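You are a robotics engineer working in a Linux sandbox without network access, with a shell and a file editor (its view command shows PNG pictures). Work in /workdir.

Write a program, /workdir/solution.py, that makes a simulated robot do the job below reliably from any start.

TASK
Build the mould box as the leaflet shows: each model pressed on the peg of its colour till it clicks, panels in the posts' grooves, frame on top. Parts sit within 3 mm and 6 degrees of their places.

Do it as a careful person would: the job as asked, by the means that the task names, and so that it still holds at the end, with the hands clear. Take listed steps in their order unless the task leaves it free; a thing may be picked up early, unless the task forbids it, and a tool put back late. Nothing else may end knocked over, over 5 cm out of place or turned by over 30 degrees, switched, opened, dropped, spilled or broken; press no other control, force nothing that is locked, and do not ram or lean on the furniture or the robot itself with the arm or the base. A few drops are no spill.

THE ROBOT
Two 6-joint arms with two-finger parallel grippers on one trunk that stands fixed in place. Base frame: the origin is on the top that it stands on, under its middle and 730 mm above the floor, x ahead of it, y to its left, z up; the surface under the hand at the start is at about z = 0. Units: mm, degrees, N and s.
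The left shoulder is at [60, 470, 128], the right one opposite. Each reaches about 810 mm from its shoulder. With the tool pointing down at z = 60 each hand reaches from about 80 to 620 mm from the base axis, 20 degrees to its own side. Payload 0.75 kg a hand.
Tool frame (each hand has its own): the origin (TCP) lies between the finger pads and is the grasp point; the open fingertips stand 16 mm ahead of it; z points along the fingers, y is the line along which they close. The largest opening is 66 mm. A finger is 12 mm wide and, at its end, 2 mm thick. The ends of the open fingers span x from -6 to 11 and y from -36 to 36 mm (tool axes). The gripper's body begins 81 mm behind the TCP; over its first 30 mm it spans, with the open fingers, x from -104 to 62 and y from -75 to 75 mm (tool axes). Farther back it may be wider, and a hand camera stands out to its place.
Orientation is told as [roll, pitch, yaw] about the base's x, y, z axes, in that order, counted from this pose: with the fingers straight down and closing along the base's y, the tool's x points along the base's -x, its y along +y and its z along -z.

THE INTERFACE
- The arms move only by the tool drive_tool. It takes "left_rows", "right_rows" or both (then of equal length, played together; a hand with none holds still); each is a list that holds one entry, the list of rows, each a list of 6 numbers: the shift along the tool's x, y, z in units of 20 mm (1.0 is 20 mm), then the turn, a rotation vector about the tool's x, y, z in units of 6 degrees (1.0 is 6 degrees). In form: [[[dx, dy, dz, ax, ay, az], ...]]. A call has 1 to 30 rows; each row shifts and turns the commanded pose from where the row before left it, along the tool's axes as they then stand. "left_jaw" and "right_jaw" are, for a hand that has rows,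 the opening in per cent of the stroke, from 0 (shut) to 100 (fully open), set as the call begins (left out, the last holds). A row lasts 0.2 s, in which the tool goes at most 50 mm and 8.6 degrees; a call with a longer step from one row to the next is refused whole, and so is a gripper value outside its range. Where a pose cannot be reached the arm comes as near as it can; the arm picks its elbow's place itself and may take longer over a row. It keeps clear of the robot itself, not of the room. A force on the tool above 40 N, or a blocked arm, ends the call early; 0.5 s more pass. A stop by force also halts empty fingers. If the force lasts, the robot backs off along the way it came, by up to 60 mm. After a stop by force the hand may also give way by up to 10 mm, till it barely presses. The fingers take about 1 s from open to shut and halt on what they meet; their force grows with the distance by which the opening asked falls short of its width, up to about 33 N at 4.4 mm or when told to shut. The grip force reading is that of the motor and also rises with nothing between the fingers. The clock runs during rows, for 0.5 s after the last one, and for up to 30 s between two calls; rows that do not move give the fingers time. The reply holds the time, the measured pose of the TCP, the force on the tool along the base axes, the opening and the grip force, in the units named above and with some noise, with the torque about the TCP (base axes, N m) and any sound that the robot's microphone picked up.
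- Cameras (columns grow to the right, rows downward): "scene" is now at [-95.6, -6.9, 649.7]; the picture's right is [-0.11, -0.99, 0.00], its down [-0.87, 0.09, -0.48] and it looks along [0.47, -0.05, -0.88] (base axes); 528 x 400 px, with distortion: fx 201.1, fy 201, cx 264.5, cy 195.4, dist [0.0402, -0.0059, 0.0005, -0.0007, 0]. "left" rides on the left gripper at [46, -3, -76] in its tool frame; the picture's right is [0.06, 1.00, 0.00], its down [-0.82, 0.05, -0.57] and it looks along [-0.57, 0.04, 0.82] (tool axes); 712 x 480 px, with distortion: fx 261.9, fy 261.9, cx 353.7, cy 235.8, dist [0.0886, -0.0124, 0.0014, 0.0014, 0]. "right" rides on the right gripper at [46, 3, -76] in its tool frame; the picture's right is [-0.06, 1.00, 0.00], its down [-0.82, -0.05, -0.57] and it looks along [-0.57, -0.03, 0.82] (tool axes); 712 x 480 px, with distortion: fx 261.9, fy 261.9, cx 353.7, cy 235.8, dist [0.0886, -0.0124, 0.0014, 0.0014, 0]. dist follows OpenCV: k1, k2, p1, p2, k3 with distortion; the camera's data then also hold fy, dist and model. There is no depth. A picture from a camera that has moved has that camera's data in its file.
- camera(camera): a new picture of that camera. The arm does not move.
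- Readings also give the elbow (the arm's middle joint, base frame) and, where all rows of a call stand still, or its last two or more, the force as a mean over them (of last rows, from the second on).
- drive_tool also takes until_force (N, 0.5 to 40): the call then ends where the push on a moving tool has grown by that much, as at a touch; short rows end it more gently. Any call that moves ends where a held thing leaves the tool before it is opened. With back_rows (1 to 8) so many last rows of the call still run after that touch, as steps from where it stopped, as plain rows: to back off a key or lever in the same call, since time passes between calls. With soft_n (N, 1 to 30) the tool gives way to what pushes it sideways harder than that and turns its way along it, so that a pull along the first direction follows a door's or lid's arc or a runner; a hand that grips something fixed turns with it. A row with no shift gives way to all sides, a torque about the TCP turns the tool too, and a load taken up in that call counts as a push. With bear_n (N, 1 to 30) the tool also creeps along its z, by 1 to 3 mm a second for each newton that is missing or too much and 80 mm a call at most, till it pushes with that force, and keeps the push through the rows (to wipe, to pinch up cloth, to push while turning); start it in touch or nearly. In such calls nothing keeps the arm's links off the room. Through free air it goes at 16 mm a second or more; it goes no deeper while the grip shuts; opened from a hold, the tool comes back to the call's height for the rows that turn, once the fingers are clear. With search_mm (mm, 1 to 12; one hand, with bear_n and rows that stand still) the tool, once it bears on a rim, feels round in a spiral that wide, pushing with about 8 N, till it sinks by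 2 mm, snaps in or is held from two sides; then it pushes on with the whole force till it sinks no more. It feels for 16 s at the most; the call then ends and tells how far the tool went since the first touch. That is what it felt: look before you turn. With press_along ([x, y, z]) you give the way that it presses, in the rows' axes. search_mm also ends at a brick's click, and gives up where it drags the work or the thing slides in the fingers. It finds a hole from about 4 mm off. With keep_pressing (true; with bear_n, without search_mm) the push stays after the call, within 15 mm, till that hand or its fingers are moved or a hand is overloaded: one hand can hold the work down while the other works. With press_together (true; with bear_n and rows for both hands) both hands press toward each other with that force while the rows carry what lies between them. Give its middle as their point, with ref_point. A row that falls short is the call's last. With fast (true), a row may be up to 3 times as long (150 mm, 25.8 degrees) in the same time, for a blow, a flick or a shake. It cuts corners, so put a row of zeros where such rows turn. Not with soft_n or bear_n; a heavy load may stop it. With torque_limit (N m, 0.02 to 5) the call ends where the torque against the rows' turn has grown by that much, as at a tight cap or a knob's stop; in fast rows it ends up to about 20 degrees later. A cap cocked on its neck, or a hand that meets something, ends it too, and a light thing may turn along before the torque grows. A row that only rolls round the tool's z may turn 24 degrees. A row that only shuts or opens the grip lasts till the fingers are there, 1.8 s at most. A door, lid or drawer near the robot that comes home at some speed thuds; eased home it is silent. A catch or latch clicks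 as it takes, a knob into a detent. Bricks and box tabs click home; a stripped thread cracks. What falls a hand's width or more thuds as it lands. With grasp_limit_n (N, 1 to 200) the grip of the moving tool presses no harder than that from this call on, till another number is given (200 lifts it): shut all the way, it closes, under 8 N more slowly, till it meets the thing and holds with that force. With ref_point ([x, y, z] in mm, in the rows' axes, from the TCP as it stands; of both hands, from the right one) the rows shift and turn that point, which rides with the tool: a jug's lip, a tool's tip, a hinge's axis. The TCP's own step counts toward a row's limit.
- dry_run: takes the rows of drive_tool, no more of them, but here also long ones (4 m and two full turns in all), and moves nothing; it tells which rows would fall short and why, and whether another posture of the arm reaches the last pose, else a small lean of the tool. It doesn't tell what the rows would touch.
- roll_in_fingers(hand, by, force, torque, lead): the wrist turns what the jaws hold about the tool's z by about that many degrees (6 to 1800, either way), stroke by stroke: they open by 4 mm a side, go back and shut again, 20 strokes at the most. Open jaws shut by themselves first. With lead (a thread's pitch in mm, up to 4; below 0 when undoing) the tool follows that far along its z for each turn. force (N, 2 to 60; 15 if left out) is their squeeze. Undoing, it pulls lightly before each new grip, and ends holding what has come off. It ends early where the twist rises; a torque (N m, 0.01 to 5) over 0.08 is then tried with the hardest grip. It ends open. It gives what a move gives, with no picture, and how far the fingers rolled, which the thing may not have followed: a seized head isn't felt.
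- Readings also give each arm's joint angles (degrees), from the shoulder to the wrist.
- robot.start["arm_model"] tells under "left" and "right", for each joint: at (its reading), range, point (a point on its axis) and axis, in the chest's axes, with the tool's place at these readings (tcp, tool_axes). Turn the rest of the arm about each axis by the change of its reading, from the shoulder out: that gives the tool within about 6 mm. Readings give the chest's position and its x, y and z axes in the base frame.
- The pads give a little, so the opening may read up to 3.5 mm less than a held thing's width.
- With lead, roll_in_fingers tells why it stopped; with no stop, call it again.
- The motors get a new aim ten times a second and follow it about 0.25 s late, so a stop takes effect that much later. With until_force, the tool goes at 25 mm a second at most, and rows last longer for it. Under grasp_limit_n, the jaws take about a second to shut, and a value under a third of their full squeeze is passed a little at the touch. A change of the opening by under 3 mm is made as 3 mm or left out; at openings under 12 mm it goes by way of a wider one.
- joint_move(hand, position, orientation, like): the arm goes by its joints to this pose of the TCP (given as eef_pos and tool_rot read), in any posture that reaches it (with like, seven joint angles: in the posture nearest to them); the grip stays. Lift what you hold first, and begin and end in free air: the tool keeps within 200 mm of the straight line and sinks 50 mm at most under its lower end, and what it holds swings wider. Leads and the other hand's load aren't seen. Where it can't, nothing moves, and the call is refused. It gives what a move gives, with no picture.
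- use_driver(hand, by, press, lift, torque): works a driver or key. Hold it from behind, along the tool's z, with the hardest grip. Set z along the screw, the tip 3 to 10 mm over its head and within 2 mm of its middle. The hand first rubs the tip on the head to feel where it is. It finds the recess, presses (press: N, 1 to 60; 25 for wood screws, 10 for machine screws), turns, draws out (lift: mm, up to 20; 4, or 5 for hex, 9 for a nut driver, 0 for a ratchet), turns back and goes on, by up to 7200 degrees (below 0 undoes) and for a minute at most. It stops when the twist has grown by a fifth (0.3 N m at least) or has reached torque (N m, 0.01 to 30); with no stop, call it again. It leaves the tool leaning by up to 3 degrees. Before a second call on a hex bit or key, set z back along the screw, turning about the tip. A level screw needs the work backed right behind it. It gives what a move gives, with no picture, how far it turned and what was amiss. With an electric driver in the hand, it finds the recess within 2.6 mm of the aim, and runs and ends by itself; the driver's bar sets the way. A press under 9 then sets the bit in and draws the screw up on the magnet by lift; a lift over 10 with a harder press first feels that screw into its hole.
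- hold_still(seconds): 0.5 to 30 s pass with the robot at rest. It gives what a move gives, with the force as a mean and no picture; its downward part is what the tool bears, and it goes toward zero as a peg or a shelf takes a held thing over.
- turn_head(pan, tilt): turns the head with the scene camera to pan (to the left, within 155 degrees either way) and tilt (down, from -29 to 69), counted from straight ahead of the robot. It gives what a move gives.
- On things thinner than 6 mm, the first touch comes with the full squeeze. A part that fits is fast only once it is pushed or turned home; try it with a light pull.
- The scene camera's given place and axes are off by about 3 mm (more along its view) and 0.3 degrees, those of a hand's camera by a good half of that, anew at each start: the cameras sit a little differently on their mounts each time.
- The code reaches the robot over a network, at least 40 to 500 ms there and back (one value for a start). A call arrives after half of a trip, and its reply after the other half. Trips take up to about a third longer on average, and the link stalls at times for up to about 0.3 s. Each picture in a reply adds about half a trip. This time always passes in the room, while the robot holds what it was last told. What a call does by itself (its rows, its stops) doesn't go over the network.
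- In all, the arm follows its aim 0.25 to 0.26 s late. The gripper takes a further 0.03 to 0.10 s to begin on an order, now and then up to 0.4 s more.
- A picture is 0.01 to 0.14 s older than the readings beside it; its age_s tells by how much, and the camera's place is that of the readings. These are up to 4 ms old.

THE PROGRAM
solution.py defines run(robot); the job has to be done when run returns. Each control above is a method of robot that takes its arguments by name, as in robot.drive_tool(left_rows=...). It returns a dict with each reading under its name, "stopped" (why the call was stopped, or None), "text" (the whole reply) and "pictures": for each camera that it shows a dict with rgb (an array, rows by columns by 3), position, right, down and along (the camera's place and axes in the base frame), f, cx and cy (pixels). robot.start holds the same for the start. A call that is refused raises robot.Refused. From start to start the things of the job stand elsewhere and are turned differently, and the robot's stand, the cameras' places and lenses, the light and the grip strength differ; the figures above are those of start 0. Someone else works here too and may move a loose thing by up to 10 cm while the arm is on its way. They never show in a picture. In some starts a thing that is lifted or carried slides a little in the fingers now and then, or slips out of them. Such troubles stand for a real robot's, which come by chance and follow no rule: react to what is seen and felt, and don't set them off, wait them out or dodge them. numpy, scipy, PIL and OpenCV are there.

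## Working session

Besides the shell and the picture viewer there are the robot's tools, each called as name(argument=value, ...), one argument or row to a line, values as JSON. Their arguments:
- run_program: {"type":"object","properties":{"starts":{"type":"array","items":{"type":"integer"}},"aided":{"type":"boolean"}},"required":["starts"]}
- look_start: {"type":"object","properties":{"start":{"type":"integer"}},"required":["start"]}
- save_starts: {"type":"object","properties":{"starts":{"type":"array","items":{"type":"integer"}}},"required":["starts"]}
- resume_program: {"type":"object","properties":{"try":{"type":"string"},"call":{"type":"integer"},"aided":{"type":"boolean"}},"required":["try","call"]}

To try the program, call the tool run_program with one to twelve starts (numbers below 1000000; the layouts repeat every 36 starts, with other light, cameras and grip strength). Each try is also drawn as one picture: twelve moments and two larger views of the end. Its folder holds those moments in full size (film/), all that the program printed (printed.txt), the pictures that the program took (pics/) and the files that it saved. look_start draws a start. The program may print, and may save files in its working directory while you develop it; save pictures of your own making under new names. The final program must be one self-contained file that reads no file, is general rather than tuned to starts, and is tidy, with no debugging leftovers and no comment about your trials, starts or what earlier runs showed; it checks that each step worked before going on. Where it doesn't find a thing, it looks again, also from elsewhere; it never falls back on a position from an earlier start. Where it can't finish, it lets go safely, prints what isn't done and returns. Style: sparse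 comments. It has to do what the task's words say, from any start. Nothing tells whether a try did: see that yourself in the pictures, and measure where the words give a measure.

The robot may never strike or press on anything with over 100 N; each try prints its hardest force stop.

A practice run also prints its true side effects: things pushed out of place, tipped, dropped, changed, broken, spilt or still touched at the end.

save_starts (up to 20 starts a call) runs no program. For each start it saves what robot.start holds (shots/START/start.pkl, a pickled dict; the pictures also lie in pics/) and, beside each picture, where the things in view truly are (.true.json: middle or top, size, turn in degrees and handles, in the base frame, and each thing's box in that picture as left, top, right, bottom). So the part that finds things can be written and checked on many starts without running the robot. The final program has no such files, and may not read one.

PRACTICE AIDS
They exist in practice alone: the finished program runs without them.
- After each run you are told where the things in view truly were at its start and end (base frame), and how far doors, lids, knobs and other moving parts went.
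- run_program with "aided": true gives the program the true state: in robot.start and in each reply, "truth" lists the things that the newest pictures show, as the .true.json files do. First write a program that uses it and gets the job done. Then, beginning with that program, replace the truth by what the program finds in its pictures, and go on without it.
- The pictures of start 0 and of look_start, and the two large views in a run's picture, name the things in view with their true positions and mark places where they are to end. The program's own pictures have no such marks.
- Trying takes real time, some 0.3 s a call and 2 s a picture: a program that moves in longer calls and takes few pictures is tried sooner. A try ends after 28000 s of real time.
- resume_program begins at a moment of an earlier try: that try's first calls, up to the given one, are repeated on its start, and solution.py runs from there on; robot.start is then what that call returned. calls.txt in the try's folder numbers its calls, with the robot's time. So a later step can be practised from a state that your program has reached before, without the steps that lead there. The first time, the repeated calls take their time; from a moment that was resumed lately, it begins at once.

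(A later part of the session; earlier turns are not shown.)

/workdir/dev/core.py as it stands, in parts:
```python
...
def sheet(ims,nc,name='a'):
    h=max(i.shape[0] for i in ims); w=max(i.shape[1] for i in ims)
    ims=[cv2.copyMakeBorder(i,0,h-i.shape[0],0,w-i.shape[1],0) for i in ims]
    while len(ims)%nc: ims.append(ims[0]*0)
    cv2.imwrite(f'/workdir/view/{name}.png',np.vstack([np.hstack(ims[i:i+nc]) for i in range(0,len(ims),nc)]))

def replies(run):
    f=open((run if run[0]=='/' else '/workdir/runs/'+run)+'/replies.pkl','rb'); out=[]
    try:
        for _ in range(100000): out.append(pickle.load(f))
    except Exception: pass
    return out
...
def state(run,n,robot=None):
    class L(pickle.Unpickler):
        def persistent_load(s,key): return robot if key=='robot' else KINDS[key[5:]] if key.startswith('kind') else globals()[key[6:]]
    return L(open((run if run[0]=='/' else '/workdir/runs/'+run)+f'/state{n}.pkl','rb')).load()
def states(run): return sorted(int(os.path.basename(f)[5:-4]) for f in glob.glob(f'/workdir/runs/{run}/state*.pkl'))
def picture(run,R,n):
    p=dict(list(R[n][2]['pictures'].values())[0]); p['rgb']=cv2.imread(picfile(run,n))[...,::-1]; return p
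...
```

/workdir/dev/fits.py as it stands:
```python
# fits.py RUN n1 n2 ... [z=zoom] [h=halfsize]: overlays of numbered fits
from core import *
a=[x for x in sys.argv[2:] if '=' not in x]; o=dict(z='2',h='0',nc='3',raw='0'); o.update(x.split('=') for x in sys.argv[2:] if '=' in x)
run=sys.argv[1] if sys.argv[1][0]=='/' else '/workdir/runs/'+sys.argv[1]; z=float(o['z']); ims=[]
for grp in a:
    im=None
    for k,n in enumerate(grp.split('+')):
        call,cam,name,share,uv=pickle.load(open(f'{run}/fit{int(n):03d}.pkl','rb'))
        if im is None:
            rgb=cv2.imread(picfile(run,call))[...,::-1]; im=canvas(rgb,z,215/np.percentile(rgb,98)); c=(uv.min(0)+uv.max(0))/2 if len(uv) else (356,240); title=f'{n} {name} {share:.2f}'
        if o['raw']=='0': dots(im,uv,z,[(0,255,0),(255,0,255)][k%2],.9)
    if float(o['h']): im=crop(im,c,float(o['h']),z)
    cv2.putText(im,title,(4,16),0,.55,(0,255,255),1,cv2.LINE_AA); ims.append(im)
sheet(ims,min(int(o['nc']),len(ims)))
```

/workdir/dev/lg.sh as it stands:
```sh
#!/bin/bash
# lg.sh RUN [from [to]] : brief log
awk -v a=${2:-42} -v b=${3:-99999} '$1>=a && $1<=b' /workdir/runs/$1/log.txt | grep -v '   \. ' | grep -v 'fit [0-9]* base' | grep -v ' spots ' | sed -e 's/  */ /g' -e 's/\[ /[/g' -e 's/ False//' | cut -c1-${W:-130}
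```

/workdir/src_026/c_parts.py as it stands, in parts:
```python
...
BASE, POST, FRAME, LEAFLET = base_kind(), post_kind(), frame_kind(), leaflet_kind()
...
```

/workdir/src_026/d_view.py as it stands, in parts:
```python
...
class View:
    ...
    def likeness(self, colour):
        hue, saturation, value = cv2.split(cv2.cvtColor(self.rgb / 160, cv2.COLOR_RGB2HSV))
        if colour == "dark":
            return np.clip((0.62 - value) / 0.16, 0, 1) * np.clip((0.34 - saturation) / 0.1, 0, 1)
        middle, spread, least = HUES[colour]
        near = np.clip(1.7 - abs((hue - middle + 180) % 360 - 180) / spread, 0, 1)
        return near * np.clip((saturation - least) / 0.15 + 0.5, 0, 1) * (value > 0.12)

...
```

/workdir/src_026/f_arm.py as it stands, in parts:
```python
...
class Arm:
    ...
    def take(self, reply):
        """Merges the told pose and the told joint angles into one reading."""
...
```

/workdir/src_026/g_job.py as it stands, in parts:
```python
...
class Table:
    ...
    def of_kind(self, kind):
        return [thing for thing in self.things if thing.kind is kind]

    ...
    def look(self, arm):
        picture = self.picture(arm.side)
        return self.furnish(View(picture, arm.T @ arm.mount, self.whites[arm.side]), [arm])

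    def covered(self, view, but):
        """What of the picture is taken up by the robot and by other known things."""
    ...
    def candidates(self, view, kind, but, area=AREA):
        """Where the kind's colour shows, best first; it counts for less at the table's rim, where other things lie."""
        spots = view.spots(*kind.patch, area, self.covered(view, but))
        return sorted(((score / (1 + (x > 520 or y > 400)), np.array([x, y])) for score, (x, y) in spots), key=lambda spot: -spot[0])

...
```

run_program(
  starts=[16,26,32,24,10,29,31,33,34,0,1,2],
  aided=true,
)

```text
start 16: the program ran to its end; ended at 1111 s after 406 calls; force stops 0; side effects: none; picture: runs/026_start16/film.png
truly, at the start (base frame, mm): mould base middle [310.0, -16.0, 12.0], turned -80.0 degrees; corner post middle [435.0, -57.0, 36.0], turned -92.0 degrees; corner post middle [254.0, 159.0, 36.0], turned 30.0 degrees; corner post middle [40.0, 189.0, 36.0], turned 26.0 degrees; corner post middle [288.0, 298.0, 36.0], turned -144.0 degrees; short side panel middle [312.0, 198.0, 34.0], turned -105.0 degrees; short side panel middle [346.0, 189.0, 34.0], turned -105.0 degrees; long side panel middle [381.0, 180.0, 34.0], turned -105.0 degrees; long side panel middle [416.0, 170.0, 34.0], turned -105.0 degrees; tie frame middle [342.0, -294.0, 6.0], turned -96.0 degrees; model buoy middle [222.0, -401.0, 13.0], turned -73.0 degrees; model cask middle [180.0, -195.0, 11.0], turned -69.0 degrees; model capstan middle [233.0, -179.0, 12.0], turned -136.0 degrees; slotted block middle [364.0, 184.0, 11.0], turned -105.0 degrees; mould box leaflet middle [598.0, -88.0, 133.0], turned -87.0 degrees; silicone tub middle [650.0, -370.0, 65.0], turned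 -90.0 degrees
truly, at the end (base frame, mm): mould base middle [310.0, -16.0, 12.0], turned -80.0 degrees; corner post middle [274.0, -94.0, 42.0], turned -170.0 degrees; corner post middle [373.0, -76.0, 42.0], turned -80.0 degrees; corner post middle [346.0, 62.0, 42.0], turned 10.0 degrees; corner post middle [248.0, 44.0, 42.0], turned 100.0 degrees; short side panel middle [324.0, -84.0, 42.0], turned 10.0 degrees; long side panel middle [261.0, -25.0, 42.0], turned -80.0 degrees; long side panel middle [360.0, -7.0, 42.0], turned 101.0 degrees; tie frame middle [310.0, -16.0, 74.0], turned -79.0 degrees; model buoy middle [303.0, 21.0, 36.0], turned -56.0 degrees; model cask middle [310.0, -16.0, 34.0], turned 161.0 degrees; model capstan middle [317.0, -53.0, 34.0], turned -65.0 degrees; lamp mast middle [335.0, 490.0, 27.0], turned -90.0 degrees; wheelhouse roof middle [245.0, 475.0, 9.0], turned -100.0 degrees; tug funnel middle [320.0, 565.0, 20.0], turned -90.0 degrees; wheelhouse middle [235.0, 565.0, 15.0], turned -78.0 degrees
The mould box is built.
calls 406 sim 1110.8 real 1421 cpu 133

start 26: the program ran to its end; ended at 1175 s after 395 calls; force stops 0; side effects: none; picture: runs/026_start26/film.png
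truly, at the start (base frame, mm): mould base middle [312.0, -36.0, 12.0], turned -88.0 degrees; corner post middle [276.0, -240.0, 36.0], turned 129.0 degrees; corner post middle [456.0, 72.0, 36.0], turned -28.0 degrees; corner post middle [189.0, -75.0, 36.0], turned -54.0 degrees; corner post middle [432.0, 304.0, 36.0], turned -90.0 degrees; short side panel middle [353.0, 189.0, 34.0], turned -90.0 degrees; short side panel middle [389.0, 189.0, 34.0], turned -90.0 degrees; long side panel middle [425.0, 189.0, 34.0], turned -90.0 degrees; long side panel middle [461.0, 189.0, 34.0], turned -90.0 degrees; tie frame middle [376.0, -380.0, 6.0], turned -62.0 degrees; model buoy middle [189.0, -192.0, 13.0], turned -94.0 degrees; model cask middle [437.0, -52.0, 11.0], turned -69.0 degrees; model capstan middle [135.0, -85.0, 12.0], turned 145.0 degrees; slotted block middle [407.0, 189.0, 11.0], turned -90.0 degrees; mould box leaflet middle [598.0, -81.0, 133.0], turned -92.0 degrees; model paint pot middle [662.0, 306.0, 24.0], turned -78.0 degrees
truly, at the end (base frame, mm): mould base middle [312.0, -37.0, 12.0], turned -88.0 degrees; corner post middle [265.0, -109.0, 42.0], turned -178.0 degrees; corner post middle [364.0, -104.0, 42.0], turned -87.0 degrees; corner post middle [259.0, 32.0, 42.0], turned 92.0 degrees; short side panel middle [314.0, -107.0, 42.0], turned 3.0 degrees; long side panel middle [262.0, -39.0, 42.0], turned -88.0 degrees; long side panel middle [362.0, -35.0, 42.0], turned 92.0 degrees; tie frame middle [311.0, -37.0, 74.0], turned -88.0 degrees; model buoy middle [310.0, 1.0, 36.0], turned -83.0 degrees; model cask middle [312.0, -37.0, 34.0], turned 166.0 degrees; model capstan middle [314.0, -74.0, 34.0], turned -53.0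 degrees; lamp mast middle [335.0, 490.0, 27.0], turned -90.0 degrees; wheelhouse roof middle [245.0, 475.0, 9.0], turned -100.0 degrees; tug funnel middle [320.0, 565.0, 20.0], turned -90.0 degrees; wheelhouse middle [235.0, 565.0, 15.0], turned -78.0 degrees; tug funnel middle [390.0, 560.0, 20.0], turned -90.0 degrees
The mould box is built.
calls 395 sim 1174.8 real 1514 cpu 153

start 32: the program ran to its end; ended at 974 s after 380 calls; force stops 0; side effects: none; picture: runs/026_start32/film.png
truly, at the start (base frame, mm): mould base middle [331.0, -36.0, 12.0], turned -71.0 degrees; corner post middle [192.0, -57.0, 36.0], turned -159.0 degrees; corner post middle [394.0, 111.0, 36.0], turned 116.0 degrees; corner post middle [49.0, 129.0, 36.0], turned -5.0 degrees; corner post middle [173.0, 187.0, 36.0], turned -80.0 degrees; short side panel middle [271.0, 233.0, 34.0], turned -60.0 degrees; short side panel middle [303.0, 251.0, 34.0], turned -60.0 degrees; long side panel middle [334.0, 269.0, 34.0], turned -60.0 degrees; long side panel middle [365.0, 287.0, 34.0], turned -60.0 degrees; tie frame middle [432.0, -296.0, 6.0], turned -146.0 degrees; model buoy middle [19.0, -268.0, 13.0], turned -58.0 degrees; model cask middle [117.0, 2.0, 11.0], turned -78.0 degrees; model capstan middle [103.0, -149.0, 12.0], turned -43.0 degrees; mould box leaflet middle [555.0, 61.0, 133.0], turned -89.0 degrees; slotted block middle [318.0, 260.0, 11.0], turned -60.0 degrees; silicone tub middle [600.0, -320.0, 65.0], turned -90.0 degrees
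truly, at the end (base frame, mm): mould base middle [330.0, -35.0, 12.0], turned -71.0 degrees; corner post middle [401.0, -85.0, 42.0], turned -71.0 degrees; corner post middle [305.0, -117.0, 42.0], turned -161.0 degrees; corner post middle [355.0, 48.0, 42.0], turned 19.0 degrees; corner post middle [260.0, 16.0, 42.0], turned 109.0 degrees; short side panel middle [354.0, -101.0, 42.0], turned 19.0 degrees; short side panel middle [308.0, 32.0, 42.0], turned -161.0 degrees; long side panel middle [378.0, -19.0, 42.0], turned -71.0 degrees; long side panel middle [283.0, -51.0, 42.0], turned -71.0 degrees; tie frame middle [331.0, -35.0, 74.0], turned -71.0 degrees; model buoy middle [318.0, 1.0, 36.0], turned -176.0 degrees; model cask middle [330.0, -35.0, 34.0], turned 96.0 degrees; model capstan middle [343.0, -71.0, 34.0], turned -57.0 degrees; lamp mast middle [285.0, 540.0, 27.0], turned -90.0 degrees; anchor windlass middle [365.0, 535.0, 12.0], turned -104.0 degrees; wheelhouse roof middle [195.0, 525.0, 9.0], turned -100.0 degrees
The mould box is built.
calls 380 sim 974.1 real 1269 cpu 124

start 24: the program ran to its end; ended at 1140 s after 391 calls; force stops 0; side effects: none; picture: runs/026_start24/film.png
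truly, at the start (base frame, mm): mould base middle [300.0, -63.0, 12.0], turned 96.0 degrees; corner post middle [415.0, 36.0, 36.0], turned 119.0 degrees; corner post middle [460.0, -37.0, 36.0], turned -167.0 degrees; corner post middle [210.0, 282.0, 36.0], turned 26.0 degrees; corner post middle [134.0, 348.0, 36.0], turned -57.0 degrees; short side panel middle [294.0, 159.0, 34.0], turned -102.0 degrees; short side panel middle [330.0, 152.0, 34.0], turned -102.0 degrees; long side panel middle [365.0, 145.0, 34.0], turned -102.0 degrees; long side panel middle [400.0, 138.0, 34.0], turned -102.0 degrees; tie frame middle [271.0, -375.0, 6.0], turned -58.0 degrees; model buoy middle [107.0, -142.0, 13.0], turned -151.0 degrees; model cask middle [144.0, -67.0, 11.0], turned 96.0 degrees; model capstan middle [170.0, -165.0, 12.0], turned -168.0 degrees; slotted block middle [347.0, 149.0, 11.0], turned -102.0 degrees; mould box leaflet middle [615.0, -54.0, 133.0], turned -88.0 degrees; silicone tub middle [650.0, -370.0, 65.0], turned -90.0 degrees
truly, at the end (base frame, mm): mould base middle [300.0, -63.0, 12.0], turned 96.0 degrees; corner post middle [257.0, -138.0, 42.0], turned -174.0 degrees; corner post middle [357.0, -127.0, 42.0], turned -84.0 degrees; corner post middle [243.0, 2.0, 42.0], turned 96.0 degrees; corner post middle [343.0, 13.0, 42.0], turned 6.0 degrees; short side panel middle [293.0, 8.0, 42.0], turned -174.0 degrees; short side panel middle [308.0, -132.0, 42.0], turned -174.0 degrees; long side panel middle [250.0, -67.0, 42.0], turned 96.0 degrees; long side panel middle [350.0, -57.0, 42.0], turned -84.0 degrees; tie frame middle [301.0, -63.0, 74.0], turned -84.0 degrees; model buoy middle [304.0, -100.0, 36.0], turned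 -5.0 degrees; model cask middle [300.0, -63.0, 34.0], turned 156.0 degrees; model capstan middle [296.0, -25.0, 34.0], turned 163.0 degrees; lamp mast middle [335.0, 490.0, 27.0], turned -90.0 degrees; wheelhouse roof middle [245.0, 475.0, 9.0], turned -100.0 degrees; tug funnel middle [320.0, 565.0, 20.0], turned -90.0 degrees
the buoy isn't where it was
The mould box is built.
calls 391 sim 1139.6 real 1458 cpu 144

start 10: the program ran to its end; ended at 1403 s after 523 calls; force stops 0; side effects: none; picture: runs/026_start10/film.png
truly, at the start (base frame, mm): mould base middle [359.0, -146.0, 12.0], turned -145.0 degrees; corner post middle [203.0, -82.0, 36.0], turned -31.0 degrees; corner post middle [190.0, 302.0, 36.0], turned 65.0 degrees; corner post middle [93.0, -4.0, 36.0], turned 39.0 degrees; corner post middle [443.0, 229.0, 36.0], turned -173.0 degrees; short side panel middle [284.0, 218.0, 34.0], turned -98.0 degrees; short side panel middle [320.0, 213.0, 34.0], turned -98.0 degrees; long side panel middle [356.0, 208.0, 34.0], turned -98.0 degrees; long side panel middle [391.0, 204.0, 34.0], turned -98.0 degrees; tie frame middle [272.0, -377.0, 6.0], turned -177.0 degrees; model buoy middle [107.0, -234.0, 13.0], turned -154.0 degrees; model cask middle [150.0, -170.0, 11.0], turned 155.0 degrees; model capstan middle [261.0, 107.0, 12.0], turned -175.0 degrees; slotted block middle [338.0, 211.0, 11.0], turned -98.0 degrees; mould box leaflet middle [603.0, -90.0, 133.0], turned -93.0 degrees; silicone tub middle [650.0, -370.0, 65.0], turned -90.0 degrees
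truly, at the end (base frame, mm): mould base middle [359.0, -146.0, 12.0], turned -146.0 degrees; corner post middle [445.0, -147.0, 42.0], turned -56.0 degrees; corner post middle [389.0, -65.0, 42.0], turned 34.0 degrees; corner post middle [329.0, -226.0, 42.0], turned -146.0 degrees; corner post middle [273.0, -143.0, 42.0], turned 124.0 degrees; short side panel middle [417.0, -106.0, 42.0], turned -56.0 degrees; short side panel middle [301.0, -185.0, 42.0], turned 124.0 degrees; long side panel middle [331.0, -104.0, 42.0], turned 34.0 degrees; long side panel middle [388.0, -187.0, 42.0], turned 35.0 degrees; tie frame middle [359.0, -146.0, 74.0], turned -146.0 degrees; model buoy middle [390.0, -124.0, 36.0], turned -145.0 degrees; model cask middle [359.0, -146.0, 34.0], turned -100.0 degrees; model capstan middle [327.0, -167.0, 34.0], turned 170.0 degrees; lamp mast middle [335.0, 490.0, 27.0], turned -90.0 degrees; wheelhouse roof middle [245.0, 475.0, 9.0], turned -100.0 degrees; tug funnel middle [320.0, 565.0, 20.0], turned -90.0 degrees
the capstan sits badly in the fingers
the frame slipped out of the fingers
the frame isn't where it was
the frame isn't where it seemed to be
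the frame doesn't lie as it did
the frame isn't where it seemed to be
The mould box is built.
calls 523 sim 1403.2 real 1866 cpu 250

start 29: the program ran to its end; ended at 1015 s after 369 calls; force stops 0; side effects: none; picture: runs/026_start29/film.png
truly, at the start (base frame, mm): mould base middle [269.0, -74.0, 12.0], turned -89.0 degrees; corner post middle [433.0, -160.0, 36.0], turned -34.0 degrees; corner post middle [430.0, -34.0, 36.0], turned -24.0 degrees; corner post middle [140.0, -46.0, 36.0], turned -50.0 degrees; corner post middle [245.0, 310.0, 36.0], turned 36.0 degrees; short side panel middle [308.0, 101.0, 34.0], turned -55.0 degrees; short side panel middle [337.0, 122.0, 34.0], turned -55.0 degrees; long side panel middle [367.0, 143.0, 34.0], turned -55.0 degrees; long side panel middle [396.0, 164.0, 34.0], turned -55.0 degrees; tie frame middle [353.0, -333.0, 6.0], turned -77.0 degrees; model buoy middle [158.0, -297.0, 13.0], turned 127.0 degrees; model cask middle [118.0, -358.0, 11.0], turned -79.0 degrees; model capstan middle [383.0, -34.0, 12.0], turned -71.0 degrees; slotted block middle [352.0, 132.0, 11.0], turned -55.0 degrees; mould box leaflet middle [569.0, -60.0, 133.0], turned -90.0 degrees; silicone tub middle [600.0, -370.0, 65.0], turned -90.0 degrees
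truly, at the end (base frame, mm): mould base middle [269.0, -73.0, 12.0], turned -89.0 degrees; corner post middle [220.0, -144.0, 42.0], turned -179.0 degrees; corner post middle [318.0, -2.0, 42.0], turned 1.0 degrees; corner post middle [320.0, -142.0, 42.0], turned -89.0 degrees; corner post middle [218.0, -3.0, 42.0], turned 91.0 degrees; short side panel middle [271.0, -143.0, 42.0], turned -179.0 degrees; short side panel middle [268.0, -3.0, 42.0], turned -179.0 degrees; long side panel middle [319.0, -72.0, 42.0], turned 91.0 degrees; long side panel middle [219.0, -74.0, 42.0], turned -89.0 degrees; tie frame middle [270.0, -73.0, 74.0], turned 91.0 degrees; model buoy middle [269.0, -35.0, 36.0], turned 137.0 degrees; model cask middle [269.0, -73.0, 34.0], turned 139.0 degrees; model capstan middle [270.0, -111.0, 34.0], turned 112.0 degrees; lamp mast middle [285.0, 490.0, 27.0], turned -90.0 degrees; anchor windlass middle [365.0, 485.0, 12.0], turned -104.0 degrees; tug funnel middle [340.0, 560.0, 20.0], turned -90.0 degrees
The mould box is built.
calls 369 sim 1014.6 real 1323 cpu 138

start 31: the program ran to its end; ended at 1159 s after 399 calls; force stops 0; side effects: none; picture: runs/026_start31/film.png
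truly, at the start (base frame, mm): mould base middle [386.0, -70.0, 12.0], turned 80.0 degrees; corner post middle [128.0, 109.0, 36.0], turned 119.0 degrees; corner post middle [209.0, 63.0, 36.0], turned 89.0 degrees; corner post middle [204.0, 184.0, 36.0], turned 58.0 degrees; corner post middle [154.0, 297.0, 36.0], turned 173.0 degrees; short side panel middle [350.0, 180.0, 34.0], turned -104.0 degrees; short side panel middle [385.0, 171.0, 34.0], turned -104.0 degrees; long side panel middle [420.0, 162.0, 34.0], turned -104.0 degrees; long side panel middle [455.0, 153.0, 34.0], turned -104.0 degrees; tie frame middle [383.0, -328.0, 6.0], turned -7.0 degrees; model buoy middle [259.0, -88.0, 13.0], turned 71.0 degrees; model cask middle [188.0, -278.0, 11.0], turned -23.0 degrees; model capstan middle [173.0, -113.0, 12.0], turned 46.0 degrees; slotted block middle [403.0, 166.0, 11.0], turned -104.0 degrees; mould box leaflet middle [619.0, -60.0, 133.0], turned -90.0 degrees; silicone tub middle [650.0, -370.0, 65.0], turned -90.0 degrees
truly, at the end (base frame, mm): mould base middle [386.0, -70.0, 12.0], turned 81.0 degrees; corner post middle [424.0, -147.0, 42.0], turned -99.0 degrees; corner post middle [325.0, -131.0, 42.0], turned 171.0 degrees; corner post middle [447.0, -9.0, 42.0], turned -9.0 degrees; corner post middle [348.0, 7.0, 42.0], turned 81.0 degrees; short side panel middle [398.0, -1.0, 42.0], turned -9.0 degrees; short side panel middle [375.0, -139.0, 42.0], turned -9.0 degrees; long side panel middle [336.0, -63.0, 42.0], turned 80.0 degrees; long side panel middle [435.0, -79.0, 42.0], turned -99.0 degrees; tie frame middle [386.0, -71.0, 74.0], turned 81.0 degrees; model buoy middle [379.0, -108.0, 36.0], turned -70.0 degrees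; model cask middle [386.0, -70.0, 34.0], turned -101.0 degrees; model capstan middle [392.0, -33.0, 34.0], turned 140.0 degrees; lamp mast middle [335.0, 490.0, 27.0], turned -90.0 degrees; tug funnel middle [320.0, 565.0, 20.0], turned -90.0 degrees; wheelhouse roof middle [245.0, 475.0, 9.0], turned -100.0 degrees
The mould box is built.
calls 399 sim 1158.8 real 1448 cpu 128

start 33: the program ran to its end; ended at 1094 s after 409 calls; force stops 0; side effects: none; picture: runs/026_start33/film.png
truly, at the start (base frame, mm): mould base middle [275.0, -52.0, 12.0], turned -178.0 degrees; corner post middle [354.0, 89.0, 36.0], turned -158.0 degrees; corner post middle [410.0, -112.0, 36.0], turned -164.0 degrees; corner post middle [171.0, 126.0, 36.0], turned 169.0 degrees; corner post middle [62.0, 240.0, 36.0], turned 80.0 degrees; short side panel middle [208.0, 269.0, 34.0], turned -107.0 degrees; short side panel middle [242.0, 258.0, 34.0], turned -107.0 degrees; long side panel middle [277.0, 248.0, 34.0], turned -107.0 degrees; long side panel middle [311.0, 238.0, 34.0], turned -107.0 degrees; tie frame middle [352.0, -233.0, 6.0], turned -90.0 degrees; model buoy middle [120.0, -276.0, 13.0], turned -34.0 degrees; model cask middle [113.0, -158.0, 11.0], turned -174.0 degrees; model capstan middle [305.0, -414.0, 12.0], turned -170.0 degrees; mould box leaflet middle [560.0, -39.0, 133.0], turned -93.0 degrees; slotted block middle [260.0, 253.0, 11.0], turned -107.0 degrees; silicone tub middle [600.0, -320.0, 65.0], turned -90.0 degrees
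truly, at the end (base frame, mm): mould base middle [275.0, -51.0, 12.0], turned -178.0 degrees; corner post middle [347.0, -99.0, 42.0], turned -88.0 degrees; corner post middle [207.0, -104.0, 42.0], turned -178.0 degrees; corner post middle [343.0, 1.0, 42.0], turned 1.0 degrees; corner post middle [203.0, -3.0, 42.0], turned 92.0 degrees; short side panel middle [345.0, -49.0, 42.0], turned 92.0 degrees; short side panel middle [205.0, -54.0, 42.0], turned -88.0 degrees; long side panel middle [273.0, -1.0, 42.0], turned -179.0 degrees; long side panel middle [277.0, -102.0, 42.0], turned 2.0 degrees; tie frame middle [275.0, -51.0, 74.0], turned -178.0 degrees; model buoy middle [313.0, -50.0, 36.0], turned 137.0 degrees; model cask middle [275.0, -51.0, 34.0], turned -178.0 degrees; model capstan middle [237.0, -53.0, 34.0], turned 119.0 degrees; lamp mast middle [285.0, 540.0, 27.0], turned -90.0 degrees; anchor windlass middle [365.0, 535.0, 12.0], turned -104.0 degrees; wheelhouse roof middle [195.0, 525.0, 9.0], turned -100.0 degrees
The mould box is built.
calls 409 sim 1094.2 real 1438 cpu 137

start 34: the program ran to its end; ended at 1163 s after 388 calls; force stops 0; side effects: none; picture: runs/026_start34/film.png
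truly, at the start (base frame, mm): mould base middle [344.0, -109.0, 12.0], turned -178.0 degrees; corner post middle [284.0, 94.0, 36.0], turned 141.0 degrees; corner post middle [167.0, -55.0, 36.0], turned -107.0 degrees; corner post middle [126.0, 60.0, 36.0], turned 174.0 degrees; corner post middle [317.0, 48.0, 36.0], turned -1.0 degrees; short side panel middle [198.0, 191.0, 34.0], turned -84.0 degrees; short side panel middle [233.0, 195.0, 34.0], turned -84.0 degrees; long side panel middle [269.0, 199.0, 34.0], turned -84.0 degrees; long side panel middle [305.0, 203.0, 34.0], turned -84.0 degrees; tie frame middle [274.0, -301.0, 6.0], turned -160.0 degrees; model buoy middle [52.0, -234.0, 13.0], turned 67.0 degrees; model cask middle [249.0, -461.0, 11.0], turned -13.0 degrees; model capstan middle [217.0, 17.0, 12.0], turned 1.0 degrees; slotted block middle [251.0, 197.0, 11.0], turned -84.0 degrees; mould box leaflet middle [561.0, -77.0, 133.0], turned -92.0 degrees; model paint pot middle [612.0, 306.0, 24.0], turned -78.0 degrees
truly, at the end (base frame, mm): mould base middle [343.0, -109.0, 12.0], turned -178.0 degrees; corner post middle [272.0, -61.0, 42.0], turned 92.0 degrees; corner post middle [415.0, -157.0, 42.0], turned -88.0 degrees; corner post middle [274.0, -160.0, 42.0], turned -178.0 degrees; corner post middle [412.0, -56.0, 42.0], turned 2.0 degrees; short side panel middle [414.0, -106.0, 42.0], turned -88.0 degrees; short side panel middle [273.0, -110.0, 42.0], turned -88.0 degrees; long side panel middle [344.0, -159.0, 42.0], turned 1.0 degrees; long side panel middle [342.0, -59.0, 42.0], turned -178.0 degrees; tie frame middle [343.0, -108.0, 74.0], turned -179.0 degrees; model buoy middle [381.0, -108.0, 36.0], turned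 -163.0 degrees; model cask middle [343.0, -109.0, 34.0], turned 100.0 degrees; model capstan middle [305.0, -110.0, 34.0], turned -159.0 degrees; lamp mast middle [285.0, 490.0, 27.0], turned -90.0 degrees; tug funnel middle [270.0, 565.0, 20.0], turned -90.0 degrees; tug funnel middle [340.0, 560.0, 20.0], turned -90.0 degrees
The mould box is built.
calls 388 sim 1162.7 real 1451 cpu 138

start 0: the program ran to its end; ended at 1178 s after 448 calls; force stops 0; side effects: none; picture: runs/026_start0/film.png
truly, at the start (base frame, mm): mould base middle [295.0, -51.0, 12.0], turned -107.0 degrees; corner post middle [412.0, 218.0, 36.0], turned -131.0 degrees; corner post middle [104.0, 114.0, 36.0], turned 111.0 degrees; corner post middle [209.0, 325.0, 36.0], turned -107.0 degrees; corner post middle [428.0, 334.0, 36.0], turned -104.0 degrees; short side panel middle [246.0, 246.0, 34.0], turned -115.0 degrees; short side panel middle [278.0, 231.0, 34.0], turned -115.0 degrees; long side panel middle [311.0, 216.0, 34.0], turned -115.0 degrees; long side panel middle [344.0, 201.0, 34.0], turned -115.0 degrees; tie frame middle [349.0, -316.0, 6.0], turned -82.0 degrees; model buoy middle [184.0, -221.0, 13.0], turned 39.0 degrees; model cask middle [149.0, 61.0, 11.0], turned 116.0 degrees; model capstan middle [175.0, -289.0, 12.0], turned -34.0 degrees; mould box leaflet middle [555.0, 44.0, 133.0], turned -92.0 degrees; slotted block middle [295.0, 223.0, 11.0], turned -115.0 degrees; silicone tub middle [600.0, -320.0, 65.0], turned -90.0 degrees
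truly, at the end (base frame, mm): mould base middle [294.0, -49.0, 12.0], turned -107.0 degrees; corner post middle [225.0, -101.0, 42.0], turned 163.0 degrees; corner post middle [321.0, -131.0, 42.0], turned -107.0 degrees; corner post middle [363.0, 3.0, 42.0], turned -17.0 degrees; corner post middle [268.0, 33.0, 42.0], turned 73.0 degrees; short side panel middle [316.0, 18.0, 42.0], turned 163.0 degrees; short side panel middle [273.0, -116.0, 42.0], turned 162.0 degrees; long side panel middle [246.0, -33.0, 42.0], turned 72.0 degrees; long side panel middle [342.0, -64.0, 42.0], turned -107.0 degrees; tie frame middle [294.0, -48.0, 74.0], turned -108.0 degrees; model buoy middle [305.0, -12.0, 36.0], turned 146.0 degrees; model cask middle [294.0, -49.0, 34.0], turned -93.0 degrees; model capstan middle [283.0, -85.0, 34.0], turned -60.0 degrees; lamp mast middle [285.0, 540.0, 27.0], turned -90.0 degrees; anchor windlass middle [365.0, 535.0, 12.0], turned -104.0 degrees; tug funnel middle [340.0, 610.0, 20.0], turned -90.0 degrees
the left arm can't get there
The mould box is built.
calls 448 sim 1177.8 real 1540 cpu 136

start 1: the program ran to its end; ended at 1064 s after 391 calls; force stops 0; side effects: none; picture: runs/026_start1/film.png
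truly, at the start (base frame, mm): mould base middle [334.0, -52.0, 12.0], turned -141.0 degrees; corner post middle [122.0, -23.0, 36.0], turned 98.0 degrees; corner post middle [281.0, 340.0, 36.0], turned -9.0 degrees; corner post middle [256.0, 284.0, 36.0], turned 139.0 degrees; corner post middle [65.0, 132.0, 36.0], turned 153.0 degrees; short side panel middle [350.0, 207.0, 34.0], turned -111.0 degrees; short side panel middle [383.0, 194.0, 34.0], turned -111.0 degrees; long side panel middle [417.0, 181.0, 34.0], turned -111.0 degrees; long side panel middle [450.0, 168.0, 34.0], turned -111.0 degrees; tie frame middle [402.0, -263.0, 6.0], turned -3.0 degrees; model buoy middle [121.0, -225.0, 13.0], turned -64.0 degrees; model cask middle [315.0, -435.0, 11.0], turned -6.0 degrees; model capstan middle [428.0, -371.0, 12.0], turned 53.0 degrees; slotted block middle [400.0, 188.0, 11.0], turned -111.0 degrees; mould box leaflet middle [614.0, 15.0, 133.0], turned -92.0 degrees; silicone tub middle [650.0, -370.0, 65.0], turned -90.0 degrees
truly, at the end (base frame, mm): mould base middle [334.0, -53.0, 12.0], turned -141.0 degrees; corner post middle [311.0, -136.0, 42.0], turned -141.0 degrees; corner post middle [357.0, 30.0, 42.0], turned 39.0 degrees; corner post middle [247.0, -58.0, 42.0], turned 129.0 degrees; corner post middle [420.0, -48.0, 42.0], turned -51.0 degrees; short side panel middle [389.0, -9.0, 42.0], turned 129.0 degrees; short side panel middle [279.0, -97.0, 42.0], turned -51.0 degrees; long side panel middle [302.0, -14.0, 42.0], turned 38.0 degrees; long side panel middle [366.0, -91.0, 42.0], turned -142.0 degrees; tie frame middle [334.0, -52.0, 74.0], turned 39.0 degrees; model buoy middle [363.0, -29.0, 36.0], turned -139.0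 degrees; model cask middle [334.0, -53.0, 34.0], turned -94.0 degrees; model capstan middle [304.0, -77.0, 34.0], turned -71.0 degrees; lamp mast middle [335.0, 490.0, 27.0], turned -90.0 degrees; tug funnel middle [320.0, 565.0, 20.0], turned -90.0 degrees; wheelhouse roof middle [245.0, 475.0, 9.0], turned -100.0 degrees
the capstan doesn't lie as it did
The mould box is built.
calls 391 sim 1063.6 real 1516 cpu 215

start 2: the program ran to its end; ended at 1082 s after 387 calls; force stops 0; side effects: none; picture: runs/026_start2/film.png
truly, at the start (base frame, mm): mould base middle [319.0, -39.0, 12.0], turned 21.0 degrees; corner post middle [121.0, -42.0, 36.0], turned 79.0 degrees; corner post middle [274.0, 249.0, 36.0], turned 79.0 degrees; corner post middle [159.0, 326.0, 36.0], turned 146.0 degrees; corner post middle [509.0, 257.0, 36.0], turned 18.0 degrees; short side panel middle [326.0, 154.0, 34.0], turned -76.0 degrees; short side panel middle [361.0, 162.0, 34.0], turned -76.0 degrees; long side panel middle [396.0, 170.0, 34.0], turned -76.0 degrees; long side panel middle [431.0, 179.0, 34.0], turned -76.0 degrees; tie frame middle [373.0, -381.0, 6.0], turned -130.0 degrees; model buoy middle [149.0, -314.0, 13.0], turned 145.0 degrees; model cask middle [151.0, -246.0, 11.0], turned -113.0 degrees; model capstan middle [203.0, -374.0, 12.0], turned 154.0 degrees; slotted block middle [379.0, 166.0, 11.0], turned -76.0 degrees; mould box leaflet middle [606.0, -3.0, 133.0], turned -86.0 degrees; silicone tub middle [650.0, -370.0, 65.0], turned -90.0 degrees
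truly, at the end (base frame, mm): mould base middle [319.0, -39.0, 12.0], turned 21.0 degrees; corner post middle [402.0, -61.0, 42.0], turned -69.0 degrees; corner post middle [271.0, -111.0, 42.0], turned -159.0 degrees; corner post middle [235.0, -18.0, 42.0], turned 111.0 degrees; corner post middle [367.0, 33.0, 42.0], turned 21.0 degrees; short side panel middle [384.0, -15.0, 42.0], turned -69.0 degrees; short side panel middle [254.0, -64.0, 42.0], turned -69.0 degrees; long side panel middle [336.0, -86.0, 42.0], turned -159.0 degrees; long side panel middle [301.0, 8.0, 42.0], turned 21.0 degrees; tie frame middle [319.0, -39.0, 74.0], turned 21.0 degrees; model buoy middle [283.0, -52.0, 36.0], turned -158.0 degrees; model cask middle [319.0, -39.0, 34.0], turned -159.0 degrees; model capstan middle [354.0, -25.0, 34.0], turned -22.0 degrees; lamp mast middle [335.0, 490.0, 27.0], turned -90.0 degrees; tug funnel middle [320.0, 565.0, 20.0], turned -90.0 degrees; wheelhouse roof middle [245.0, 475.0, 9.0], turned -100.0 degrees
The mould box is built.
calls 387 sim 1082.1 real 1448 cpu 152
```

```bash
cd /workdir/dev && python3 cen.py 026; grep -h "entered [1-5]" ../runs/026*/log.txt | wc -l; for r in ../runs/026*; do grep -H "entered [1-5]" $r/log.txt | cut -c13-110; done;  W=150 ./lg.sh 026_start10 400 530 | grep -v -E "leaflet|slotted|world|handiest|seated" | head -50
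```

```text
026 0 388 s try 0 lat 2.8 along 1.3 yaw 0 tilts [3, 4, 0, 0] z 4.77
026 1 306 l try 0 lat -0.4 along 5.4 yaw 0 tilts [6, 0, 0, 0] z 2.3
026 16 365 s try 0 lat 0.1 along 5.9 yaw 0 tilts [0, 6, 4, 0] z -1.91
026 16 375 s try 1 lat 1.1 along 5.7 yaw 0 tilts [1, 6, 4, 0] z -1.92
026 2 309 l try 0 lat -0.2 along -3.2 yaw 0 tilts [0, 4, 0, 0] z -0.49
026 26 261 l try 0 lat -1.2 along 4.2 yaw 1 tilts [4, 0, 0, 1] z 4.04
026 29 284 l try 0 lat 0.1 along -4.1 yaw 0 tilts [0, 6, 0, 0] z 3.02
026 31 264 l try 0 lat 2.2 along 3.9 yaw -1 tilts [0, 2, 0, 5] z 2.03
026 32 352 s try 0 lat 0.6 along 5.3 yaw 0 tilts [6, 0, 3, 0] z -0.92
026 33 329 l try 0 lat 0.1 along -3.3 yaw 0 tilts [4, 0, 0, 0] z 0.8
51 rms lat,along,yaw [0.98 2.22 0.42]
21
start0/log.txt: 105  287.3 entered 1 [ 0.8  -0.17  1.64 -0.29  0.04  0.04] [-2.5 -3.6  1.7] False
start0/log.txt: 147  373.2 entered 1 [-0.08  0.74  5.72  0.46  0.17 -0.47] [ 1.6 -4.2  4.5] False
start0/log.txt: 155  386.7 entered 2 [-0.1   0.34  0.59 -0.01  0.38 -0.45] [-2.6 -3.   1.8] False
start0/log.txt: 221  545.5 entered 1 [-0.66  0.22 -1.36 -0.04 -0.12 -0.08] [-0.2  1.4  0.3] False
start0/log.txt: 285  706.2 entered 1 [-0.07 -0.49 -0.66  0.15 -0.18  0.1 ] [1.5 3.7 0. ] False
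start10/log.txt: 226  588.2 entered 1 [ 1.05 -2.25  9.46 -0.84 -0.26  0.08] [ 1.7 -4.8  1.2] False
start10/log.txt: 235  609.9 entered 2 [ 0.79 -1.71  8.4  -0.68 -0.34  0.11] [ 0.   2.7 -0.2] False
start10/log.txt: 246  637.2 entered 3 [ 1.87 -2.31  8.35 -0.77 -0.24  0.11] [ 2.1 -3.4  0.8] False
start10/log.txt: 258  657.1 entered 4 [ 0.44 -1.95  3.59 -0.28  0.15 -0.06] [-1.8  3.3 -0.9] False
start16/log.txt: 115  330.2 entered 1 [ 0.23  0.34  0.91  0.08  0.08 -0.29] [0.1 0.  0.6] False
start16/log.txt: 376 1032.8 entered 1 [-3.69  0.43 -1.92  0.16  0.57  0.27] [-3.  -0.4  0.3] False
start2/log.txt: 151  418.1 entered 1 [-0.06  0.36  2.05 -0.02 -0.08 -0.08] [-9.2 -7.8 -0.6] False
start24/log.txt: 157  471.0 entered 1 [ 0.26 -2.23  8.21 -0.78 -0.41 -0.12] [ 0.7 -0.2  1. ] False
start24/log.txt: 164  490.3 entered 2 [ 1.94 -1.76  8.99 -0.91 -0.58  0.13] [ 3.5 -4.1  1.5] False
start24/log.txt: 173  516.8 entered 3 [ 1.18 -1.68  8.83 -0.69 -0.49 -0.13] [-5.7  9.8 -2.1] False
start24/log.txt: 183  535.7 entered 4 [ 1.11 -0.27  1.46  0.1  -0.03 -0.11] [ 1.9 -3.6  1.7] False
start24/log.txt: 214  616.6 entered 1 [ 0.45 -0.14  0.87 -0.16 -0.16 -0.11] [-0.9  4.4 -1.3] False
start26/log.txt: 277  821.2 entered 1 [-0.6  -0.13  2.57 -0.15 -0.24  0.19] [-4.7 11.5 -4.2] False
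start31/log.txt: 184  515.4 entered 1 [ 2.33  0.03  1.06 -0.52 -0.59  0.11] [ 2.2  0.4 -2.5] False
start33/log.txt: 162  427.8 entered 1 [-1.11  1.44  7.01  0.59 -0.41  0.05] [-0.7 -4.3  2.5] False
start33/log.txt: 169  439.6 entered 2 [ 0.25 -0.09  1.2   0.3  -0.2  -0.05] [0.7 6.6 3.9] False
 400 1020.1 == short panel
 401 1020.1 fit 110 held short panel 0.84 615 [10.03 -0.06 52.48] [1.52 -0.03 1.69] [0.09 3.74 0. ] SLID
 405 1031.1 hover -43.50 [-0.33 0.89 -0.48 0.28 0.23 0.28]
 408 1047.0 levelled [-3.12 4.89 50.56 -0.49 -0.08 -0.14] [-0.8 0.2 -1. ]
 410 1055.1 centred [-0.1 0.09 31.9 0.26 0.21 0.24] [-1.9 5.1 -2.3]
 411 1055.1 fit 112 held short panel 0.89 415 [10.12 -0.09 52.37] [0.07 -0.03 -0.09] [0.01 0.07 0.01] 
 412 1059.0 entered 0 [0.93 -0.93 1.19 -0.17 -0.13 0.03] [-1.2 0.5 0.7]
 418 1075.3 == short panel
 418 1075.3 plan short panel 6.03 -1 1 [299.93 -184.96 16. ] lean 41.40 42.00 None
 421 1091.8 fit 119 short panel 0.75 494 [315.48 211.73 9.43]
 427 1101.2 gripped 3.80 5 [-0.17 0.73 -0.3 -1.68 1. 0.23]
 430 1112.1 == short panel
 431 1112.1 fit 120 held short panel 0.74 567 [29.5 -0.29 38.26] [0.09 -0.16 -0.03] [0.24 -0.1 -0.15] 
 434 1121.8 hover -43.50 [-0.25 0.71 -0.79 0.38 0.03 -0.07]
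 437 1141.2 levelled [-1.98 5.51 51.49 -0.19 -0.1 0.35] [-1.5 3.6 -1.8]
 439 1152.1 centred [1.48 -0.22 32.81 0.1 -0.15 0.06] [-0.9 4.2 -2. ]
 440 1152.1 fit 122 held short panel 0.79 454 [29.47 -0.18 38.46] [-0.05 -0. 0.21] [-0.12 0.05 0.26] 
 441 1156.1 entered 0 [-0.6 -0.35 1.88 -0.09 -0.11 -0.13] [-3.2 13.4 -2.2]
 442 1157.5 bear 4 [-0.38 1.01 -0.39 0.42 -0.02 -0.09] [-0.9 0.8 1. ]
 453 1187.9 == frame
 453 1187.9 plan frame 0.00 1 0 [356.39 -143.19 68. ] lean 0.00 0.00 None
 456 1200.3 fit 139 frame 0.88 1381 [273.47 -376.6 0.26]
 462 1209.2 gripped 13.30 14 [0.83 -0.03 0.47 0.11 -0.07 -0.02]
 463 1211.3 !! TROUBLE Dropped the frame slipped out of the fingers
 463 1211.3 == frame
 467 1221.6 fit 143 frame 0.65 590 [265.65 -374.73 -0.01]
 467 1221.6 plan frame 0.00 1 0 [356.39 -143.19 68. ] lean 0.00 0.00 None
 471 1242.8 fit 144 frame 0.12 777 [253.02 -437.57 -0.38]
 471 1242.8 !! TROUBLE Lost the frame isn't where it was
 471 1242.8 == frame
 475 1256.1 fit 148 frame 0.00 0 [0. 0. 0.]
 478 1266.5 fit 149 frame 0.00 0 [265.65 -374.73 0. ]
 480 1271.8 fit 150 frame 0.00 0 [265.65 -374.73 0. ]
 480 1271.8 !! TROUBLE Lost the frame isn't where it seemed to be
 480 1271.8 == frame
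 483 1277.3 fit 154 frame 0.00 0 [0. 0. 0.]
 485 1285.8 fit 158 frame 0.45 516 [304.87 -467.23 0.04]
 485 1285.8 plan frame 0.00 1 0 [356.39 -143.19 68. ] lean 0.00 0.00 None
 487 1298.1 fit 159 frame 0.43 2315 [314.01 -462.5 -0.59]
 487 1298.1 !! TROUBLE Trouble the frame doesn't lie as it did
 487 1298.1 == frame
 490 1303.8 fit 160 frame 0.00 0 [314.01 -462.5 -0.59]
 492 1309.5 fit 161 frame 0.00 0 [314.01 -462.5 -0.59]
 492 1309.5 !! TROUBLE Lost the frame isn't where it seemed to be
 492 1309.5 == frame
 495 1315.8 fit 165 frame 0.00 0 [0. 0. 0.]
 497 1326.3 fit 169 frame 0.00 0 [0. 0. 0.]
 499 1337.1 fit 173 frame 0.00 0 [0. 0. 0.]
 502 1354.1 fit 174 frame 0.00 0 [0. 0. 0.]
 504 1357.7 fit 175 frame 0.66 589 [315.04 -445.46 -0.26]
```

```bash
cd /workdir/dev && python3 - <<'EOF'
from core import *
R=replies('026_start10')
for c in range(455,523):
    if R[c][0]=='camera': print(c,R[c][1]['camera'],[(t['centre'],t['yaw'],t['tilt']) for t in R[c][2]['truth'] if 'frame' in t['name']],end='; ')
EOF
python3 fits.py 026_start10 144 149 150 159 160 161 z=0.6 nc=3; W=150 ./lg.sh 026_start10 504 530 | grep -v -E "leaflet|slotted|world|handiest|seated" | head -12
```

```text
456 right [([272.0, -377.0, 6.0], -177.0, 0)]; 467 scene [([272.0, -377.0, 6.0], -177.0, 0)]; 471 right [([311.0, -450.0, 6.0], -179.0, 0)]; 475 scene [([311.0, -450.0, 6.0], -179.0, 0)]; 478 right [([311.0, -450.0, 6.0], -179.0, 0)]; 480 right [([311.0, -450.0, 6.0], -179.0, 0)]; 483 scene [([311.0, -450.0, 6.0], -179.0, 0)]; 485 scene [([311.0, -450.0, 6.0], -179.0, 0)]; 487 right [([311.0, -450.0, 6.0], -179.0, 0)]; 490 right [([311.0, -450.0, 6.0], -179.0, 0)]; 492 right [([311.0, -450.0, 6.0], -179.0, 0)]; 495 scene [([311.0, -450.0, 6.0], -179.0, 0)]; 497 scene [([311.0, -450.0, 6.0], -179.0, 0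)]; 499 scene [([311.0, -450.0, 6.0], -179.0, 0)]; 502 left [([311.0, -450.0, 6.0], -179.0, 0)]; 504 left [([311.0, -450.0, 6.0], -179.0, 0)]; 507 right [([311.0, -450.0, 6.0], -179.0, 0)]; 513 right [([358.0, -145.0, 103.0], -146.0, 1)]; 522 right [([359.0, -146.0, 74.0], -146.0, 0)];  504 1357.7 fit 175 frame 0.66 589 [315.04 -445.46 -0.26]
 504 1357.7 plan frame 0.00 1 0 [356.39 -143.19 68. ] lean 0.00 0.00 None
 507 1368.4 fit 176 frame 0.93 1721 [313.59 -448.49 -0.47]
 510 1373.3 gripped 13.10 14 [-0.81 0.49 -0.19 -0.01 -0.17 -0.06]
 512 1381.2 == frame
 513 1381.2 fit 177 held frame 0.86 1138 [2.98 -50.11 18.4 ] [-0.38 -0.1 0.42] [0.17 -0. 0.08] 
 515 1387.1 hover [-0.11 0.26 14.09 -0.09 -0.46 0.07]
 516 1389.1 touch [0. 0.] [0.29 0.62 7.36 -0.15 -0.4 0.14] [-4.5 -5.7 -1.4]
 517 1390.7 touch [0.06 -0.7 ] [0.35 -0.65 3.62 -0.12 -0.31 0.15] [-2.1 -3.2 -1. ]
 518 1392.3 entered 0 [0.75 -0.44 0.74 -0.02 -0.28 0.07] [-4.5 -5.4 -2.8]
```

View /workdir/view/a.png

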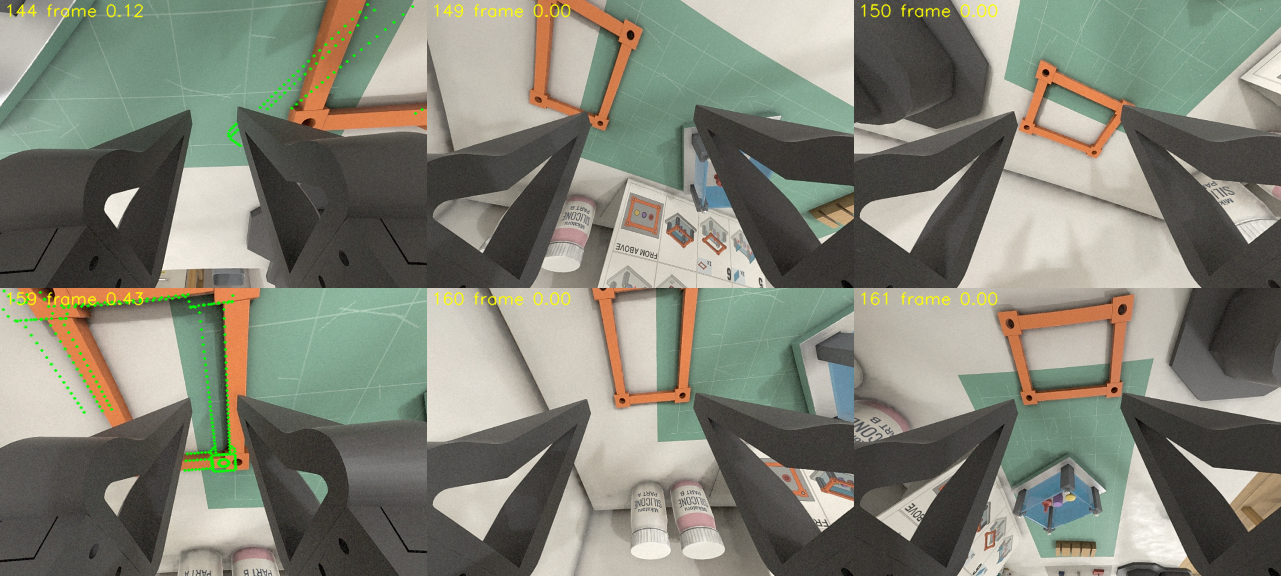

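```bash
cd /workdir/dev && cat > t.py <<'EOF'
from core import *
run='026_start10'; R=replies(run); ims=[]
for s,c in ((475,478),(475,480),(487,492)):
    s=max(x for x in states(run) if x<=c-2); job=state(run,s)
    for a in job.arms: a.take([r for r in R[1:c] if r[0]!='camera'][-1][2])
    arm=job.arms[0]; job.picture=lambda cam: picture(run,R,c); view=job.look(arm); fr=job.of_kind(FRAME)
    print(s,c,[(round(float(a),3),b) for a,b in job.candidates(view,FRAME,fr)[:3]], [t.middle for t in fr])
    cov=job.covered(view,fr); im=np.dstack([cov*120,view.likeness('orange')*255,view.rgb[...,0]]).clip(0,255).astype(np.uint8); ims.append(im[::2,::2])
    hsv=cv2.cvtColor(view.rgb/160,cv2.COLOR_RGB2HSV); m=(hsv[...,1]>0.4)&(hsv[...,0]<40); print(np.percentile(hsv[m],[10,50,90],axis=0))
sheet(ims,3)
EOF
python3 t.py
```

```text
471 478 [] [array([ 265.65, -374.73,    5.35])]
[[15.57  0.48  0.45]
 [18.38  0.72  1.02]
 [31.75  0.76  1.09]]
471 480 [] [array([ 265.65, -374.73,    5.35])]
[[17.33  0.58  0.57]
 [18.42  0.74  0.99]
 [19.41  0.76  1.05]]
487 492 [] [array([ 314.01, -462.51,    4.76])]
[[16.29  0.47  0.42]
 [17.98  0.7   1.03]
 [31.85  0.75  1.09]]
```

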